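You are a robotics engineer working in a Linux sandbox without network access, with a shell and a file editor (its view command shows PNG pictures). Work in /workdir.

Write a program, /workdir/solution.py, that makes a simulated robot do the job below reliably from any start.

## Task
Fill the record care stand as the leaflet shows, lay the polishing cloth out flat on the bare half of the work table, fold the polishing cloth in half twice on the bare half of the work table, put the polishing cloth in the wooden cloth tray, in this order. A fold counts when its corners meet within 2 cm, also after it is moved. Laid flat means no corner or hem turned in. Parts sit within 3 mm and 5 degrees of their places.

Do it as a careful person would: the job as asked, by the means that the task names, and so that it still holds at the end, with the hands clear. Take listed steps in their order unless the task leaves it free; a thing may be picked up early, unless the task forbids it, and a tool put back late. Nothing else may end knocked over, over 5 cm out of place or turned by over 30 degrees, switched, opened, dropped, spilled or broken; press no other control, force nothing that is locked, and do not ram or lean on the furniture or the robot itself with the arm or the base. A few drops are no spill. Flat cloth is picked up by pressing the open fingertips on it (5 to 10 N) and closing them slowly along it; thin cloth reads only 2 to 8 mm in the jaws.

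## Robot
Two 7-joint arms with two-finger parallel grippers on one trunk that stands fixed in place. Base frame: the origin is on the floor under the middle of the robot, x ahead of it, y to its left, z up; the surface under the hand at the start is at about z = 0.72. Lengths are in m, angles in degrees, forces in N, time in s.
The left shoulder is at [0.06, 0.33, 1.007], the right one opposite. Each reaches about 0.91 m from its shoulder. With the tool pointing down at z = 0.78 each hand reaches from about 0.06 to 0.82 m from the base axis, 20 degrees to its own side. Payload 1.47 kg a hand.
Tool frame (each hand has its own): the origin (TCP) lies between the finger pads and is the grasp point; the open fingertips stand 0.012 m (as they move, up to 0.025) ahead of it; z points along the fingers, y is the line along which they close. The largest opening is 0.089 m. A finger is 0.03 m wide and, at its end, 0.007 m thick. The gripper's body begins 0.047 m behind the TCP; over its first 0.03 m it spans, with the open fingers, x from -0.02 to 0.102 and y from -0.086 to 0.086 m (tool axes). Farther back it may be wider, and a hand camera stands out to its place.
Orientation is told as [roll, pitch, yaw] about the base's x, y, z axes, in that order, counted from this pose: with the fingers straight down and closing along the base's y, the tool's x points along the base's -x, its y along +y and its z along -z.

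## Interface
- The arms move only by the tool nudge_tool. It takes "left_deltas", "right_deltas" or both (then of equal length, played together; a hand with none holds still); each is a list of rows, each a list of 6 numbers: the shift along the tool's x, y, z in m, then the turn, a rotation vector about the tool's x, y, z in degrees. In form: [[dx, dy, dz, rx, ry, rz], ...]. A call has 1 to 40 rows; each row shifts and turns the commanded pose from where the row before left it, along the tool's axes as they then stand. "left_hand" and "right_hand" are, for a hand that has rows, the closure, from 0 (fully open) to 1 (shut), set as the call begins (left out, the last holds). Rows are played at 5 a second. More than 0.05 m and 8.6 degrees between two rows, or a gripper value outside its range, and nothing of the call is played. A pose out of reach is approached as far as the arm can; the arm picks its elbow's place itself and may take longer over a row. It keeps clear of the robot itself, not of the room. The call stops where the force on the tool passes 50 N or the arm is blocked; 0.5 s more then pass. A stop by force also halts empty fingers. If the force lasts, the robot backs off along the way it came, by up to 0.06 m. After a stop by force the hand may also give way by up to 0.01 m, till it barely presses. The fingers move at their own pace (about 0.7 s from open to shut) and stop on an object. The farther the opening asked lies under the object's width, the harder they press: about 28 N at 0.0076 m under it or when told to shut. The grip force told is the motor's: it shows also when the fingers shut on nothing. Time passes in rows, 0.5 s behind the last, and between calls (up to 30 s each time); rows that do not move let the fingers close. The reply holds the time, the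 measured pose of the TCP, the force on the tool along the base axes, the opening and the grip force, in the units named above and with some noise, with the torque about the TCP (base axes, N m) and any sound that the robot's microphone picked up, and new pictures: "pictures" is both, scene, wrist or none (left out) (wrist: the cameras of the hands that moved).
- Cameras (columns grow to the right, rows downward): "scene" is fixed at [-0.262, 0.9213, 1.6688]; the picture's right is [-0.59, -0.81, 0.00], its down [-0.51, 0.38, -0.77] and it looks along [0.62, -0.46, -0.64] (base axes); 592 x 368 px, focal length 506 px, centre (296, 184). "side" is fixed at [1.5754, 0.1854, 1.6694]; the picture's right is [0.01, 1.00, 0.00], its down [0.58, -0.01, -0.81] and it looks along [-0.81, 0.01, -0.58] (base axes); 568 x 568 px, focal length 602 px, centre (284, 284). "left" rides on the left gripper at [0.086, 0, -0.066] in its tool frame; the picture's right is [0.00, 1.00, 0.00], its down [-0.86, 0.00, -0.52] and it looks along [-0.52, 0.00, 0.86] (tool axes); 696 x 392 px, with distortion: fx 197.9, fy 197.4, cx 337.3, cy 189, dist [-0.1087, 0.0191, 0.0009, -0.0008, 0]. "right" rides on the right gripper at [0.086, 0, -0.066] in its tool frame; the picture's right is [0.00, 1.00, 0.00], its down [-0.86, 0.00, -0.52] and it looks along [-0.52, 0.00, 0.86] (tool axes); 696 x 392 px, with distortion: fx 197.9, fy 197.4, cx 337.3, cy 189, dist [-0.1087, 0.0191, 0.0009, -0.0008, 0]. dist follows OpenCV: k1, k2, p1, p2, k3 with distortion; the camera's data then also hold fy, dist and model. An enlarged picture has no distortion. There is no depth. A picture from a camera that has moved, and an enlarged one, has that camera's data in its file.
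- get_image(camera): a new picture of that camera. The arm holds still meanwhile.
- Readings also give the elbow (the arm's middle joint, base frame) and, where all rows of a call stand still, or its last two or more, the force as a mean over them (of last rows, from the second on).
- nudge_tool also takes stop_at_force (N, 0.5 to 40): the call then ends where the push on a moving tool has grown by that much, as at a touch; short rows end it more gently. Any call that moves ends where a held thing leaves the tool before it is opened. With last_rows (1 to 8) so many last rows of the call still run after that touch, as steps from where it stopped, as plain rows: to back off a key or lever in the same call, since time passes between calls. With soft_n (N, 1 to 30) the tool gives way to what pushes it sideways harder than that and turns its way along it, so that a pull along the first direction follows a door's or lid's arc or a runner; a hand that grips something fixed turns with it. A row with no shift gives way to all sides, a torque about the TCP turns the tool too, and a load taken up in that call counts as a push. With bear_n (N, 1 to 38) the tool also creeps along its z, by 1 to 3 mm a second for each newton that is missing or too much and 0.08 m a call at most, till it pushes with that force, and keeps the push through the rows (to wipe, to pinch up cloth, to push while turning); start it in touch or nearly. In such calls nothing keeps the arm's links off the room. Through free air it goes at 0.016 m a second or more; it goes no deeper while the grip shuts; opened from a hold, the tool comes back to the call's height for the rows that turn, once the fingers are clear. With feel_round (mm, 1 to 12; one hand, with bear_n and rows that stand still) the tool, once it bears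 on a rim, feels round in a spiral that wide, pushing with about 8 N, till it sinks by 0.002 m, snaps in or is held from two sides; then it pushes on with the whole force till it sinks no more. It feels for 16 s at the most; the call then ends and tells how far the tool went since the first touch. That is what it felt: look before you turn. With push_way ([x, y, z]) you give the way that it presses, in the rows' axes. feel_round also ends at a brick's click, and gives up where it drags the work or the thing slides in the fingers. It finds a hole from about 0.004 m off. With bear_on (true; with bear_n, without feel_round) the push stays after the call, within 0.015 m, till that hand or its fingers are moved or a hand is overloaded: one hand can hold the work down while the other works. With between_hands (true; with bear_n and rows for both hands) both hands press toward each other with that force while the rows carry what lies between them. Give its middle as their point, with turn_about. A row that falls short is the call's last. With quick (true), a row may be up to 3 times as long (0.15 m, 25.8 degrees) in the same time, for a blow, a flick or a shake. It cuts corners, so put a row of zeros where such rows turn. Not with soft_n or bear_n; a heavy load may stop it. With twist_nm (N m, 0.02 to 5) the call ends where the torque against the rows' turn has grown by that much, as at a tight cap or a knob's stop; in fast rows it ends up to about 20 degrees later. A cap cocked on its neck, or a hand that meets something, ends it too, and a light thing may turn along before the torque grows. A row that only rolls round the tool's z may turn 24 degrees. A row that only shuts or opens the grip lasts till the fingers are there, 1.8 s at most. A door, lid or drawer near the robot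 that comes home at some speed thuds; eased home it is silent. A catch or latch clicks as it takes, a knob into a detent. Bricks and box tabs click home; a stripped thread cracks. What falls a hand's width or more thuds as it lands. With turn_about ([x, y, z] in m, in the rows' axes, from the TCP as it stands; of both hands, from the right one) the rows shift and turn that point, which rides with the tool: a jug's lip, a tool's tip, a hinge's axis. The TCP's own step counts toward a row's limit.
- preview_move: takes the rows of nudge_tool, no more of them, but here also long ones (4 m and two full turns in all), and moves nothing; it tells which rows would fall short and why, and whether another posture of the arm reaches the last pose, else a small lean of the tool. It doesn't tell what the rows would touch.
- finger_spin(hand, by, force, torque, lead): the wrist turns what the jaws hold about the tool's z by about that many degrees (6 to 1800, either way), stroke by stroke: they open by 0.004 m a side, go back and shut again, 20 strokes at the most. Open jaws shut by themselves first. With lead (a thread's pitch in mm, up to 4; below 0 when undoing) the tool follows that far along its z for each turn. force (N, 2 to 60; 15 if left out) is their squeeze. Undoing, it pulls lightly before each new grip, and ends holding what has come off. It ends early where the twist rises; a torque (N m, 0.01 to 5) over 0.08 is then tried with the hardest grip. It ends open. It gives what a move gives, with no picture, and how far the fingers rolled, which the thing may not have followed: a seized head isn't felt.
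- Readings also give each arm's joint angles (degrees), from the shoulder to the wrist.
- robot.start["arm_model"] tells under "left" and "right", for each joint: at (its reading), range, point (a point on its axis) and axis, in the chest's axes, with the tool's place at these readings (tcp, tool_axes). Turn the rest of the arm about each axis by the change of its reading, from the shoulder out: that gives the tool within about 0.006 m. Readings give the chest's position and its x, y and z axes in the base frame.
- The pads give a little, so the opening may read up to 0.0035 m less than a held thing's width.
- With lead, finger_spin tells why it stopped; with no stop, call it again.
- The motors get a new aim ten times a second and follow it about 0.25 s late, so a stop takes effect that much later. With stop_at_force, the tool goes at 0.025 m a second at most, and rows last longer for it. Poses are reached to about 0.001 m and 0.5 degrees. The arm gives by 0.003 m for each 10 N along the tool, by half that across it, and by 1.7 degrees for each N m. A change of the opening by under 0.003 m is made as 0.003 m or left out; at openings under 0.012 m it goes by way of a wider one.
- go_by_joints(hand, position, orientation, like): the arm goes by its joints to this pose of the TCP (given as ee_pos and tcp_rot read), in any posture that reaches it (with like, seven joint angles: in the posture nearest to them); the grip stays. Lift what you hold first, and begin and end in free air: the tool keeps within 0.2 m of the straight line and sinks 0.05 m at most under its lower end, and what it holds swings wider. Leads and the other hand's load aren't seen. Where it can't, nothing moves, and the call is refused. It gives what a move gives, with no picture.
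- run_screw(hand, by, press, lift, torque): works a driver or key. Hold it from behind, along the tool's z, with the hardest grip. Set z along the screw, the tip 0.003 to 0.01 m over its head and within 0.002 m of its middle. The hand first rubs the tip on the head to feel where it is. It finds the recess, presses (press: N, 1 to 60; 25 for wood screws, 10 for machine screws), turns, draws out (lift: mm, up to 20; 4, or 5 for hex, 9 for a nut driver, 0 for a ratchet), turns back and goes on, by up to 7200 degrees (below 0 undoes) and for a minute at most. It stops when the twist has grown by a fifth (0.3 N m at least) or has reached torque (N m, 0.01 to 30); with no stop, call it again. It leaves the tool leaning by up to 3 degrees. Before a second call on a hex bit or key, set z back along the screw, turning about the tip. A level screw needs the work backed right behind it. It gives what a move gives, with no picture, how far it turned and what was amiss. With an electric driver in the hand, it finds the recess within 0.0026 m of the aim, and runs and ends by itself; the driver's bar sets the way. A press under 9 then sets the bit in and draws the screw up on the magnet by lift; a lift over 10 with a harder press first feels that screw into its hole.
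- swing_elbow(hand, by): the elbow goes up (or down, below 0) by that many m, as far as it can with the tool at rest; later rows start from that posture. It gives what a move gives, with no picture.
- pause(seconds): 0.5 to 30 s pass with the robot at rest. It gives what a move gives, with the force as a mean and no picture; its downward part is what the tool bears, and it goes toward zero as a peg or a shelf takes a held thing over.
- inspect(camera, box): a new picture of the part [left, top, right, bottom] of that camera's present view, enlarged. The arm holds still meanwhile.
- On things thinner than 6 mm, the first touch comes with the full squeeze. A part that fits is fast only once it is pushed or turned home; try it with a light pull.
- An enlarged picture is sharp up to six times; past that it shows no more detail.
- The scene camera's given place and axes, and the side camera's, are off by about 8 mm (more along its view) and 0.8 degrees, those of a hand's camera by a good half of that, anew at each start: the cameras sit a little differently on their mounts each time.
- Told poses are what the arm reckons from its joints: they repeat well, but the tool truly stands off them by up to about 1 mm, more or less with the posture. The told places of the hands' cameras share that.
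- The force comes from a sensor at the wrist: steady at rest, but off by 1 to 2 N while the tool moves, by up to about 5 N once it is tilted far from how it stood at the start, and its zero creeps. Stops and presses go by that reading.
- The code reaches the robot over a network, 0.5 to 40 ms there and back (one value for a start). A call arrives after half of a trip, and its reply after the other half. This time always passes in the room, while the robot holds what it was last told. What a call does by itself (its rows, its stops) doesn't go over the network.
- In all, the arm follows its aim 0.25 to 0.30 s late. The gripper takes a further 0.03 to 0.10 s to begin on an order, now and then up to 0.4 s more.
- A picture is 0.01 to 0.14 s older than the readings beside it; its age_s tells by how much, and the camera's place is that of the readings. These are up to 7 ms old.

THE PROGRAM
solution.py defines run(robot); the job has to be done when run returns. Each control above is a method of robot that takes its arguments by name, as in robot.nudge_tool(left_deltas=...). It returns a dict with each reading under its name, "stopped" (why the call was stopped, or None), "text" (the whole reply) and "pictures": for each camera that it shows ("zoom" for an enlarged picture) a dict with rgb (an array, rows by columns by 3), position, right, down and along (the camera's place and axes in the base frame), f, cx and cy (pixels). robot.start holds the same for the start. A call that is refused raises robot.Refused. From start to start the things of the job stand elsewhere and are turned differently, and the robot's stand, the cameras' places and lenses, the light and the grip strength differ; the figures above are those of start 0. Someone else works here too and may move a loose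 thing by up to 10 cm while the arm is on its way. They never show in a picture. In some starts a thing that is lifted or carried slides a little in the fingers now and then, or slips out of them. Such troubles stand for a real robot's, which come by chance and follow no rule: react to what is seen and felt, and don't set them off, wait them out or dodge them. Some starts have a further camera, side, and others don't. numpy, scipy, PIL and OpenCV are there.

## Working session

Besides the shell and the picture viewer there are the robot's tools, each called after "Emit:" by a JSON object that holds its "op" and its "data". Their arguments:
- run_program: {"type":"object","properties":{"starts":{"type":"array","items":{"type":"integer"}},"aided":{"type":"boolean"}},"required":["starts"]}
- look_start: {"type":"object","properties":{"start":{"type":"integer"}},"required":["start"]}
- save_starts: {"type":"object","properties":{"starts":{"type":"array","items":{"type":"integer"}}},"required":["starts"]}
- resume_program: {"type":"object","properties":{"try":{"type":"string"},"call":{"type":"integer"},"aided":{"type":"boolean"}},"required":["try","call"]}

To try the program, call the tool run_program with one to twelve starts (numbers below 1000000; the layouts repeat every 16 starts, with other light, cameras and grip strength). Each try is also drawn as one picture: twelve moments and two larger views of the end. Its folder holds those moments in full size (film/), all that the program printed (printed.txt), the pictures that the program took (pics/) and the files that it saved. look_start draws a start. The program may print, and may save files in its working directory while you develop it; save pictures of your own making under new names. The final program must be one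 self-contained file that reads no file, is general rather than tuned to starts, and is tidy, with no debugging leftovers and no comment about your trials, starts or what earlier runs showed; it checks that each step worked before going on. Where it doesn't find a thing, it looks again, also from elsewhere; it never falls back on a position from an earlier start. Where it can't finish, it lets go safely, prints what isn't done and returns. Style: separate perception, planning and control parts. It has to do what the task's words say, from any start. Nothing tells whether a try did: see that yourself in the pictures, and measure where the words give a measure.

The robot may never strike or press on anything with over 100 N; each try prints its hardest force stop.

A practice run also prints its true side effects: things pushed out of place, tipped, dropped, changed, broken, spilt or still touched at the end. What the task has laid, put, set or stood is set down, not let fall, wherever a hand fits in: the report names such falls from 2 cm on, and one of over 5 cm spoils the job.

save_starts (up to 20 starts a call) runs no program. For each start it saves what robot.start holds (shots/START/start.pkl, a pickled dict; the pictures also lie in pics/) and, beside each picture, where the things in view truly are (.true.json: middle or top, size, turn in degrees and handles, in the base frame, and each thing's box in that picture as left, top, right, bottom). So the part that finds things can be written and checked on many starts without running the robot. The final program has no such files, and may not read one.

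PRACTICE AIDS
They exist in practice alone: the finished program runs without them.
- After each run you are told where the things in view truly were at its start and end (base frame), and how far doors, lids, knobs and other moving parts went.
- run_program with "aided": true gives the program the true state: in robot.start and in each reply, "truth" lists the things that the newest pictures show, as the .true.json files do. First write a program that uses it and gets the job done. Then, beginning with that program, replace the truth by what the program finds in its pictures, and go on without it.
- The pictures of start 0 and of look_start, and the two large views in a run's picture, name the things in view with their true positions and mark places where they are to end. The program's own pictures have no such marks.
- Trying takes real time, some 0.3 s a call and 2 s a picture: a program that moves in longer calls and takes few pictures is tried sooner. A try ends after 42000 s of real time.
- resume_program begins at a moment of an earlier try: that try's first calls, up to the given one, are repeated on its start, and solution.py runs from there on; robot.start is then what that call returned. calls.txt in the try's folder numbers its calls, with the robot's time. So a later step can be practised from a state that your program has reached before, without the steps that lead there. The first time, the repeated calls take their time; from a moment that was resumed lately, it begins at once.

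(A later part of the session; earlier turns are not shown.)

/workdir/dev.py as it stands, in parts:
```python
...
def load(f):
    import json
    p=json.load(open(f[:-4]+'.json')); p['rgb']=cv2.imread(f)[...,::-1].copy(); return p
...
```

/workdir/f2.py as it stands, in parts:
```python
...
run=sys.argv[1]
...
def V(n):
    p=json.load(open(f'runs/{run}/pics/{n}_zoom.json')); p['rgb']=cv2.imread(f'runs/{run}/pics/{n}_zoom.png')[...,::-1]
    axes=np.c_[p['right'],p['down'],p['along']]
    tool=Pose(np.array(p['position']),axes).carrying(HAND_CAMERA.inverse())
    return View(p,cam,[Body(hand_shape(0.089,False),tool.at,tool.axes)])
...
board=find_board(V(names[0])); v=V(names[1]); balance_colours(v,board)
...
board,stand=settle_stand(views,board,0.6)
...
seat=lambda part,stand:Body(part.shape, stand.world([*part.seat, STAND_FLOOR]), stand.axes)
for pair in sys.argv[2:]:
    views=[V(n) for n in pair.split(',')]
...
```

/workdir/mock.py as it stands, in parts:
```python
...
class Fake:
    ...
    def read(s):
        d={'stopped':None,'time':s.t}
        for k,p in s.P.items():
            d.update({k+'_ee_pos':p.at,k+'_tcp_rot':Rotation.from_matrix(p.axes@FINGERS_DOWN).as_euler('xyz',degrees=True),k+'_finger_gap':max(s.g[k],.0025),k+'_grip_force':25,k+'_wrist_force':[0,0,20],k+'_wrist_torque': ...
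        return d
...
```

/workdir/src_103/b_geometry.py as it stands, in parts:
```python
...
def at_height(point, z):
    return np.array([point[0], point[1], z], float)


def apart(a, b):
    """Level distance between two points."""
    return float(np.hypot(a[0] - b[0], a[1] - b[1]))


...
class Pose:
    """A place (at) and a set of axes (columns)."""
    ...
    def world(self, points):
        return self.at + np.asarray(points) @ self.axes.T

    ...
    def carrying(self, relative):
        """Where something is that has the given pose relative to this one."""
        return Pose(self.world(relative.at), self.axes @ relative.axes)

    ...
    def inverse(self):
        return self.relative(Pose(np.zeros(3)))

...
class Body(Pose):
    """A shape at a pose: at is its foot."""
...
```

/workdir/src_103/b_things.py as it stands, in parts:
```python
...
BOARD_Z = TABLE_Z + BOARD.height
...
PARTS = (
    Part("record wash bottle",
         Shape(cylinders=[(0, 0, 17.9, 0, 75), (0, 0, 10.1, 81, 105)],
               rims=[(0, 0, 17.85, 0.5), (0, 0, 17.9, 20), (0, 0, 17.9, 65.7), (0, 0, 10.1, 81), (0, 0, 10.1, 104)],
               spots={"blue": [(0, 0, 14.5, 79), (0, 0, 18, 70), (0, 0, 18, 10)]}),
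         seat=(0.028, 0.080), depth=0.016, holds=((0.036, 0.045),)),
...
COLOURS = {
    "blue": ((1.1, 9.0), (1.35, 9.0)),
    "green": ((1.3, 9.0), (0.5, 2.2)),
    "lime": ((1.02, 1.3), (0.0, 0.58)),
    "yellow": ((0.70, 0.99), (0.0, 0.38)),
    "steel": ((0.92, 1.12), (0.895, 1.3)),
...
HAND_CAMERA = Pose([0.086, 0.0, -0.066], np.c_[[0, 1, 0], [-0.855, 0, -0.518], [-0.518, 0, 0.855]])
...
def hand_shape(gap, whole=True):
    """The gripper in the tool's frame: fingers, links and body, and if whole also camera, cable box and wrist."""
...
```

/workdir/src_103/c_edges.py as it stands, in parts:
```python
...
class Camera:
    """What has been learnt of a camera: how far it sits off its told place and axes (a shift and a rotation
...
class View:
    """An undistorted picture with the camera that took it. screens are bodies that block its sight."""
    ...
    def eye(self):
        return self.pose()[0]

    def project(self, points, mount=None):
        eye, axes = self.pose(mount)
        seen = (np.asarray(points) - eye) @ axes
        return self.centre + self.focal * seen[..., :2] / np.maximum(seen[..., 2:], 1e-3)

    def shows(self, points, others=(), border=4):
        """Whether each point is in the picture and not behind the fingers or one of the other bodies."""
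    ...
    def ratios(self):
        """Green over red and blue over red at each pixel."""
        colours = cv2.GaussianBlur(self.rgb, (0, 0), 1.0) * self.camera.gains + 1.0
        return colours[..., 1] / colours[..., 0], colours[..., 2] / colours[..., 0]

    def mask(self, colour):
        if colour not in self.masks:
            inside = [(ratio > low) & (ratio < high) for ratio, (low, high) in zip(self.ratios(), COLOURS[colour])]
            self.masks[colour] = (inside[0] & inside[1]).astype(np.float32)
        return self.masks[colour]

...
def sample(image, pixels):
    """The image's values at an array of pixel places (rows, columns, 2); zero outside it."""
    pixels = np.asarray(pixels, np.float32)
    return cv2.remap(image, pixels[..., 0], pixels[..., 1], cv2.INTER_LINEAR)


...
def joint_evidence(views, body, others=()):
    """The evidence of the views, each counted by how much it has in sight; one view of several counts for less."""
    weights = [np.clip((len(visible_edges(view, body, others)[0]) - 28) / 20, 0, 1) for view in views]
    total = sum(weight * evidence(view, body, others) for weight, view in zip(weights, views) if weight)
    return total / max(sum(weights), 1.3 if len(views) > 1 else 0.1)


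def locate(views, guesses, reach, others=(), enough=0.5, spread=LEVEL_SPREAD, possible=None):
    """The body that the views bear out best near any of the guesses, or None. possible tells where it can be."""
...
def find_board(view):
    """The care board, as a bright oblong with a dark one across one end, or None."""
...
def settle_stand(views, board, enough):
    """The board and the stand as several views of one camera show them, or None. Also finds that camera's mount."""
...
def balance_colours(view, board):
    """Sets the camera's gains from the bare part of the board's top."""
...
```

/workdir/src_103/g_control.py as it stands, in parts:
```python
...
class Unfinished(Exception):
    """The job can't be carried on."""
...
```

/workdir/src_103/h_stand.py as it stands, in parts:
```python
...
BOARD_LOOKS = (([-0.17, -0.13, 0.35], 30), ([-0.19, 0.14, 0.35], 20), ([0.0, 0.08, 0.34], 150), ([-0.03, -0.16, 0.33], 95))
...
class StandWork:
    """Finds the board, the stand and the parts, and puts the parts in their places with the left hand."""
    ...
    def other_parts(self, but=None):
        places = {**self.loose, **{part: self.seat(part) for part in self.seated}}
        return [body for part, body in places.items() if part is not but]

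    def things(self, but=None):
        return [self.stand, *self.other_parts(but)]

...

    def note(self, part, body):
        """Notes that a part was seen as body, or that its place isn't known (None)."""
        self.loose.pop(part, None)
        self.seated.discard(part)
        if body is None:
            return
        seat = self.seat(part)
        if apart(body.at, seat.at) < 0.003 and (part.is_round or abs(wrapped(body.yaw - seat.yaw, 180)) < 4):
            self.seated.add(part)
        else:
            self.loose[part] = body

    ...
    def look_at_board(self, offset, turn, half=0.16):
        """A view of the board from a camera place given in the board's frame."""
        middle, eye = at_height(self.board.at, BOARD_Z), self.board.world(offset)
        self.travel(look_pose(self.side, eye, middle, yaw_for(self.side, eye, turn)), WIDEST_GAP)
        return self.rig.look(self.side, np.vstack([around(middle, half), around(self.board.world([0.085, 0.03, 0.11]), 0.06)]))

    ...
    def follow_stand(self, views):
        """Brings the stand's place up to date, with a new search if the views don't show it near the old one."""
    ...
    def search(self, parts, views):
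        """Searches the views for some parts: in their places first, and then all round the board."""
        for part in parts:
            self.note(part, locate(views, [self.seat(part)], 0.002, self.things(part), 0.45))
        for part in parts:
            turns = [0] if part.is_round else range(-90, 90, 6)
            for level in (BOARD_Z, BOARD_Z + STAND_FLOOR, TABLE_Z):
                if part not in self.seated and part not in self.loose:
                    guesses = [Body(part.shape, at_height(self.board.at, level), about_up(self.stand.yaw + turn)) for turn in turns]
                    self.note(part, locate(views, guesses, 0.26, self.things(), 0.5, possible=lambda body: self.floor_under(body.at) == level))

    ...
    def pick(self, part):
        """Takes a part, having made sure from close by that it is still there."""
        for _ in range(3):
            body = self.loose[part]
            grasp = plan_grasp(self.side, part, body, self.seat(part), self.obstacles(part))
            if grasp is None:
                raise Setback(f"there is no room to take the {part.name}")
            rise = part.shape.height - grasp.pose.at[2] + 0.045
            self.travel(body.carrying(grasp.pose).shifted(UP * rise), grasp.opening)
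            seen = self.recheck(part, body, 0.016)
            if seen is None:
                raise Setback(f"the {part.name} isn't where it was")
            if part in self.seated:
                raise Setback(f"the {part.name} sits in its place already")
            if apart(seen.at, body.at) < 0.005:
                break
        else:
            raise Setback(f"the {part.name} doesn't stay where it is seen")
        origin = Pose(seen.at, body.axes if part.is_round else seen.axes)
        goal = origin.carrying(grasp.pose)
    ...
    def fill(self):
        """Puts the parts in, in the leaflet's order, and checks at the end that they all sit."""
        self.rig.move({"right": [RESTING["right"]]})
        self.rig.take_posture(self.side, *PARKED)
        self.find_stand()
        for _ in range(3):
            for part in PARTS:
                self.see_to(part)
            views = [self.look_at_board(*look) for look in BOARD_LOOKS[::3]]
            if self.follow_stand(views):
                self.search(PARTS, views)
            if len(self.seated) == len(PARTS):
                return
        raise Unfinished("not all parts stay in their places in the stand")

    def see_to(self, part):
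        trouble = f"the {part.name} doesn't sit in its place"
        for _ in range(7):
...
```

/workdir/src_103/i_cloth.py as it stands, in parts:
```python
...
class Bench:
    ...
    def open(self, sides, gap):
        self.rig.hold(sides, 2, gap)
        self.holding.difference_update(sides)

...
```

View /workdir/v/b.png

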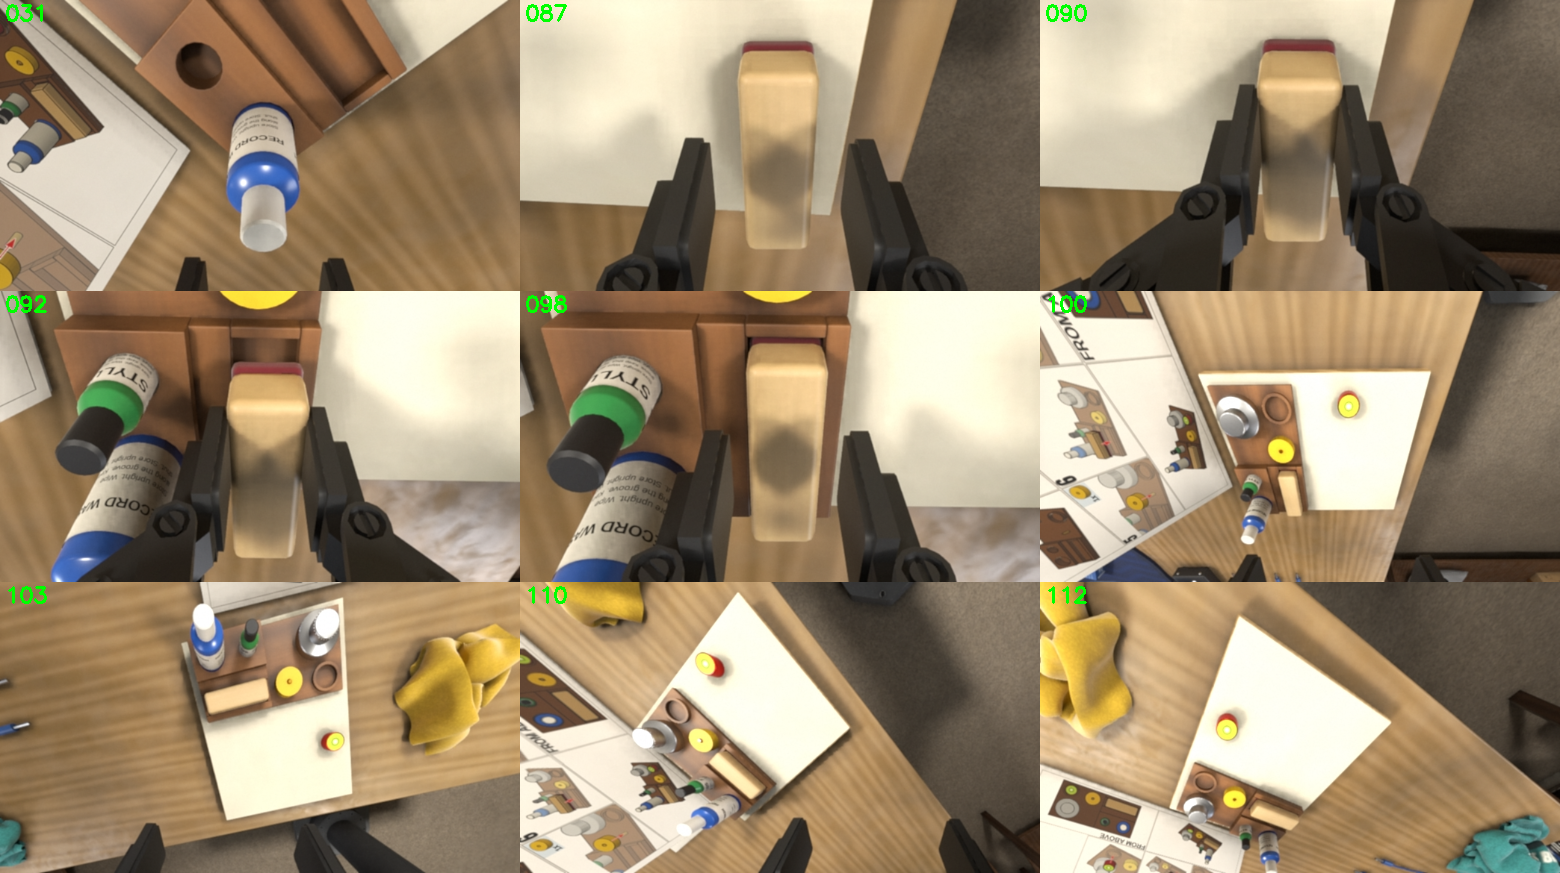

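```bash
cd /workdir; cat > f3.py <<'E'
exec(open('f2.py').read().split('for pair in')[0])
for n in sys.argv[2:]:
    v=V(n)
    print(n,'board',np.percentile(v.rgb.reshape(-1,3),99,axis=0))
    for p in PARTS:
        b=seat(p,stand)
        if p.name=='bubble level' and int(n)<150 and run.endswith('203'):
            b=LEV
        for c,sp in p.shape.spots.items():
            w=b.world(sp); w=w[v.shows(w,[b])]
            if len(w)<3: continue
            px=v.project(w)[None]; col=np.median(sample(v.rgb,px)[0],axis=0)
            print('   ',p.name[:12],c,col,np.round([np.median(sample(r,px)) for r in v.ratios()],3),'share',round(float(sample(v.mask(c),px).mean()),2))
E
python - <<'E'
import sys
sys.argv=['x','103_start203']
exec(open('/workdir/f2.py').read().split('for pair in')[0])
views=[V('139'),V('142')]
b=locate(views,[Body(PARTS[5].shape,at_height(board.at,BOARD_Z),np.eye(3))],0.26,[stand],0.3); print(b.at)
s=open('/workdir/f3.py').read().replace('b=LEV','b=Body(p.shape,%s,np.eye(3))'%[float(x) for x in b.at]); open('/workdir/f3.py','w').write(s)
E
python f3.py 103_start203 009 100 103 110 112 160 162 276 278 | grep -v "bottle\|record wash\|stylus\|velvet \["
```

```text
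mount [-2.51  1.18 -8.47  5.91  1.9  -2.12] stand [749.46 430.17 748.  ] -0.10216685633985326 gains [1.   1.   0.98]
[0.62 0.35 0.75]
mount [-2.51  1.18 -8.47  5.91  1.9  -2.12] stand [749.46 430.17 748.  ] -0.10216685633985326 gains [1.   1.   0.98]
009 board [255. 255. 226.]
    record weigh steel [156.12 119.47  90.59] [0.8  0.62] share 0.0
    single adapt yellow [143.08 101.75  71.3 ] [0.7  0.48] share 0.0
    velvet recor beech [126.36  91.51  66.13] [0.68 0.45] share 0.0
    bubble level lime [251.43 255.    88.77] [1.01 0.35] share 0.14
100 board [255. 255. 248.]
    record weigh steel [158.75 155.25 150.44] [0.98 0.93] share 0.97
    single adapt yellow [254.95 252.06  64.02] [0.98 0.25] share 0.73
    velvet recor beech [251.13 211.72 151.13] [0.84 0.6 ] share 0.84
    bubble level lime [254.61 255.    91.04] [1.   0.35] share 0.0
103 board [255. 255. 229.]
    record weigh steel [254.5  254.69 254.79] [1.   0.98] share 0.97
    single adapt yellow [255.   240.46  88.56] [0.94 0.35] share 1.0
    velvet recor beech [254.32 218.24 161.83] [0.85 0.62] share 1.0
    bubble level lime [249.55 254.86  96.14] [1.02 0.38] share 0.4
110 board [255. 255. 243.]
    record weigh steel [254.5  254.62 254.7 ] [1.   0.98] share 0.88
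    single adapt yellow [255.   254.8  135.03] [0.99 0.52] share 0.0
    velvet recor beech [255.   241.12 185.63] [0.94 0.71] share 0.05
    bubble level lime [254.79 254.96 116.28] [1.   0.45] share 0.0
112 board [255. 255. 247.]
    record weigh steel [184.56 180.62 174.47] [0.97 0.93] share 1.0
    single adapt yellow [255.   251.48  69.51] [0.97 0.27] share 0.85
    velvet recor beech [248.26 210.04 152.2 ] [0.84 0.61] share 0.96
    bubble level lime [254.52 255.    93.83] [1.   0.37] share 0.01
160 board [255. 255. 242.]
    record weigh steel [179.08 175.08 168.44] [0.97 0.92] share 0.99
    single adapt yellow [255.   245.85  67.96] [0.95 0.26] share 1.0
    velvet recor beech [244.74 206.88 149.91] [0.84 0.6 ] share 1.0
    bubble level lime [254.06 255.    95.53] [1.   0.38] share 0.0
162 board [255. 255. 230.]
    record weigh steel [144.27 141.27 136.94] [0.98 0.93] share 0.94
    single adapt yellow [255.   230.34  57.81] [0.9  0.23] share 1.0
    velvet recor beech [241.   202.53 145.36] [0.84 0.6 ] share 1.0
    bubble level lime [247.38 254.99  83.06] [1.03 0.34] share 0.9
276 board [255. 254. 223.]
    record weigh steel [164.66 160.66 154.88] [0.97 0.93] share 1.0
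    single adapt yellow [255.   225.95  61.95] [0.88 0.24] share 1.0
    velvet recor beech [230.19 193.6  138.86] [0.84 0.6 ] share 1.0
    bubble level lime [243.7  254.9   89.77] [1.04 0.37] share 0.72
278 board [255. 255. 234.]
    record weigh steel [145.94 142.94 138.59] [0.98 0.93] share 0.97
    single adapt yellow [255.   233.62  58.69] [0.91 0.23] share 1.0
    velvet recor beech [244.46 205.41 147.48] [0.84 0.6 ] share 1.0
    bubble level lime [251.59 254.96  85.02] [1.01 0.34] share 0.04
```

```bash
cd /workdir; grep -n "\.mask(\|ratios()" src/*.py; cat p1.py; cp -r src src_103b; python - <<'E'
import re
def sub(f,a,b):
    s=open(f).read(); assert s.count(a)==1,(f,a,s.count(a)); open(f,'w').write(s.replace(a,b))
sub('src/c_edges.py','''        if colour not in self.masks:
            inside = [(ratio > low) & (ratio < high) for ratio, (low, high) in zip(self.ratios(), COLOURS[colour])]
''','''        """Where the picture has a colour. A channel that is at its limit may truly be somewhat brighter."""
        if colour not in self.masks:
            red, *others = np.moveaxis(np.where(cv2.GaussianBlur(self.rgb, (0, 0), 1.0) > 249, 1.15, 1.0), -1, 0)
            inside = [(ratio * excess > low) & (ratio / red < high)
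                      for ratio, excess, (low, high) in zip(self.ratios(), others, COLOURS[colour])]
''')
sub('src/h_stand.py','''    def note(self, part, body):
        """Notes that a part was seen as body, or that its place isn't known (None)."""
''','''    def note(self, part, body, near=0.003):
        """Notes that a part was seen as body, or that its place isn't known (None). Within near, it is in its seat."""
''')
sub('src/h_stand.py','''seat.at) < 0.003 and''','''seat.at) < near and''')
sub('src/h_stand.py','''        """Searches the views for some parts: in their places first, and then all round the board."""
        for part in parts:
            self.note(part, locate(views, [self.seat(part)], 0.002, self.things(part), 0.45))
''','''        """Searches the views for some parts: in their places first, and then all round the board. From afar a seated
        part may seem a little off, but its holder leaves it no room to stand on the stand's floor beside its seat."""
        for part in parts:
            self.note(part, locate(views, [self.seat(part)], 0.002, self.things(part), 0.45), near=0.0045)
''')
sub('src/h_stand.py','''        """Puts the parts in, in the leaflet's order, and checks at the end that they all sit."""''',
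 '''        """Puts the parts in, in the leaflet's order, and checks at the end that they all sit.
        A part that this check leaves in doubt is seen to again."""''')
sub('src/h_stand.py','''        for _ in range(3):
            for part in PARTS:
                self.see_to(part)
            views = [self.look_at_board(*look) for look in BOARD_LOOKS[::3]]
            if self.follow_stand(views):
                self.search(PARTS, views)
            if len(self.seated) == len(PARTS):
                return
        raise Unfinished("not all parts stay in their places in the stand")
''','''        for part in PARTS:
            self.see_to(part)
        for _ in range(2):
            views = [self.look_at_board(*look) for look in BOARD_LOOKS[::3]]
            if self.follow_stand(views):
                self.search(PARTS, views)
            if len(self.seated) == len(PARTS):
                return
            for part in PARTS:
                self.see_to(part)
''')
E
cat > f4.py <<'E'
from lib import *
import sys
from multiprocessing import Pool
def job(run):
    out=[run]
    cam=Camera()
    def V(n):
        p=json.load(open(f'runs/{run}/pics/{n}_zoom.json')); p['rgb']=cv2.imread(f'runs/{run}/pics/{n}_zoom.png')[...,::-1]
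        axes=np.c_[p['right'],p['down'],p['along']]
        tool=Pose(np.array(p['position']),axes).carrying(HAND_CAMERA.inverse())
        return View(p,cam,[Body(hand_shape(0.089,False),tool.at,tool.axes)])
    names=sorted((os.path.basename(f).split('_')[0] for f in glob.glob(f'runs/{run}/pics/*_zoom.json')),key=int)
    pos={n:np.array(json.load(open(f'runs/{run}/pics/{n}_zoom.json'))['position']) for n in names}
    board=find_board(V(names[0])); v=V(names[1]); balance_colours(v,board)
    views=[V(n) for n in names[2:6]]
    w=StandWork(None); w.board,w.stand=settle_stand(views,board,0.6)
    w.search(PARTS,views)
    out.append('  first: '+' '.join(f'{p.name[-6:]}:{np.round(w.loose[p].at[:2]*1000) if p in w.loose else None}' for p in PARTS))
    eyes=[w.board.world(l[0]) for l in BOARD_LOOKS[::3]]
    for a,b in zip(names[6:],names[7:]):
        if np.linalg.norm(pos[a]-eyes[0])<0.03 and np.linalg.norm(pos[b]-eyes[1])<0.03:
            vs=[V(a),V(b)]; w.loose={}; w.seated=set(PARTS); s0=w.stand
            s=locate(vs,[w.stand],0.004,w.other_parts(),0.4)
            if s is None: out.append(f'  {a} no stand'); continue
            w.stand=s; r=[]
            for p in PARTS:
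                x=locate(vs,[w.seat(p)],0.002,w.things(p),0.45)
                r.append('None' if x is None else f'{apart(x.at,w.seat(p).at)*1000:.1f}/{joint_evidence(vs,x,w.things(p)):.2f}')
            out.append(f'  {a} yaw {s.yaw:.1f} '+' '.join(r)); w.stand=s0
    return '\n'.join(out)
for r in Pool(4).map(job,[f'103_start{k}' for k in range(200,212)]): print(r)
E
time python f4.py
```

```text
src/c_edges.py:58:            inside = [(ratio > low) & (ratio < high) for ratio, (low, high) in zip(self.ratios(), COLOURS[colour])]
src/c_edges.py:184:        share = sample(view.mask(colour), view.project(spots + shifts)).mean(axis=1) if len(spots) > 3 else 0.25
import re
def sub(f, a, b, n=1):
    s = open(f).read(); assert s.count(a) >= 1, (f, a[:60]); assert n != 1 or s.count(a) == 1, (f, s.count(a), a[:60]); open(f, 'w').write(s.replace(a, b))
def cut(f, start, end, new=''):
    s = open(f).read(); i = s.index(start); j = s.index(end, i + 1); open(f, 'w').write(s[:i] + new + s[j:])
103_start200
  first: bottle:[531. 565.] d vial:[450. 385.] weight:[526. 480.] daptor:[449. 446.]  brush:[447. 545.]  level:[521. 395.]
  113 yaw 0.2 1.2/0.97 1.1/0.92 0.2/0.88 0.8/0.97 0.5/0.80 0.5/0.96
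103_start201
  first: bottle:[531. 465.] d vial:[450. 285.] weight:[525. 380.] daptor:[448. 346.]  brush:[447. 446.]  level:[520. 295.]
  113 yaw 0.2 0.5/0.91 1.6/0.81 0.2/0.85 0.8/0.94 0.8/0.67 0.3/0.83
103_start202
  first: bottle:[531. 465.] d vial:[450. 285.] weight:[525. 380.] daptor:[448. 346.]  brush:[447. 445.]  level:[520. 295.]
  108 yaw 0.2 0.9/0.97 1.1/0.93 0.1/0.89 1.0/0.96 0.6/0.79 0.3/0.86
103_start203
  first: bottle:[631. 516.] d vial:None weight:[625. 431.] daptor:[548. 397.]  brush:[547. 496.]  level:[620. 346.]
  160 yaw -0.3 2.1/0.80 0.7/0.72 1.8/0.76 2.2/0.83 0.4/0.70 0.3/0.76
  234 yaw -1.4 1.5/0.79 0.9/0.68 2.8/0.80 3.0/0.79 1.4/0.73 2.8/0.68
  276 yaw -1.4 1.4/0.80 0.9/0.74 3.1/0.78 2.8/0.82 1.4/0.73 2.6/0.74
103_start204
  first: bottle:[630. 514.] d vial:[549. 334.] weight:[624. 429.] daptor:[547. 395.]  brush:[547. 495.]  level:[619. 343.]
  124 yaw 0.0 0.5/0.80 1.0/0.78 0.5/0.70 1.0/0.85 1.0/0.67 0.3/0.78
103_start205
  first: bottle:[480. 465.] d vial:None weight:[474. 380.] daptor:[397. 346.]  brush:[397. 445.]  level:[469. 295.]
  115 yaw -1.0 1.0/0.90 1.3/0.70 2.6/0.79 2.8/0.93 2.4/0.65 2.6/0.67
  152 yaw -1.4 1.2/0.90 1.2/0.73 2.2/0.83 3.0/0.93 2.1/0.71 3.3/0.69
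  189 yaw -1.0 0.6/0.92 0.6/0.66 0.3/0.83 1.2/0.94 2.1/0.70 0.9/0.66
103_start206
  first: bottle:[481. 615.] d vial:[400. 435.] weight:[475. 530.] daptor:[398. 496.]  brush:[397. 596.]  level:[470. 445.]
  111 yaw 0.1 0.7/0.96 0.5/0.96 0.8/0.83 0.9/0.99 0.3/0.77 0.4/0.84
103_start207
  first: bottle:[630. 465.] d vial:[549. 285.] weight:[624. 380.] daptor:[547. 346.]  brush:[546. 446.]  level:[619. 295.]
  116 yaw 0.1 1.2/0.93 1.3/0.83 1.2/0.88 1.0/0.94 0.4/0.79 0.3/0.88
103_start208
  first: bottle:[530. 615.] d vial:[449. 435.] weight:[524. 530.] daptor:[447. 496.]  brush:[446. 596.]  level:[519. 445.]
  142 yaw -1.0 1.6/0.93 1.5/0.87 0.8/0.67 0.9/0.97 1.3/0.74 0.1/0.80
103_start209
  first: bottle:[630. 466.] d vial:[550. 285.] weight:[624. 381.] daptor:[548. 346.]  brush:[546. 446.]  level:[620. 295.]
  110 yaw 0.2 0.5/0.98 1.2/0.95 0.3/0.89 0.3/0.98 1.3/0.77 0.4/0.91
103_start210
  first: bottle:[580. 515.] d vial:[498. 335.] weight:[574. 430.] daptor:[497. 397.]  brush:[496. 496.]  level:[569. 345.]
  123 yaw -0.1 1.0/0.92 1.5/0.82 1.0/0.81 0.4/0.95 0.6/0.76 1.2/0.73
103_start211
  first: bottle:[631. 565.] d vial:[550. 385.] weight:[625. 480.] daptor:[549. 446.]  brush:[548. 546.]  level:[620. 395.]
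  118 yaw -0.0 0.6/0.77 1.4/0.82 0.7/0.81 1.0/0.83 1.9/0.72 0.3/0.87
  147 yaw -0.1 2.3/0.73 0.7/0.68 2.5/0.69 2.6/0.75 0.9/0.60 1.7/0.68
real	2m1.845s
user	3m31.899s
sys	0m14.515s
```

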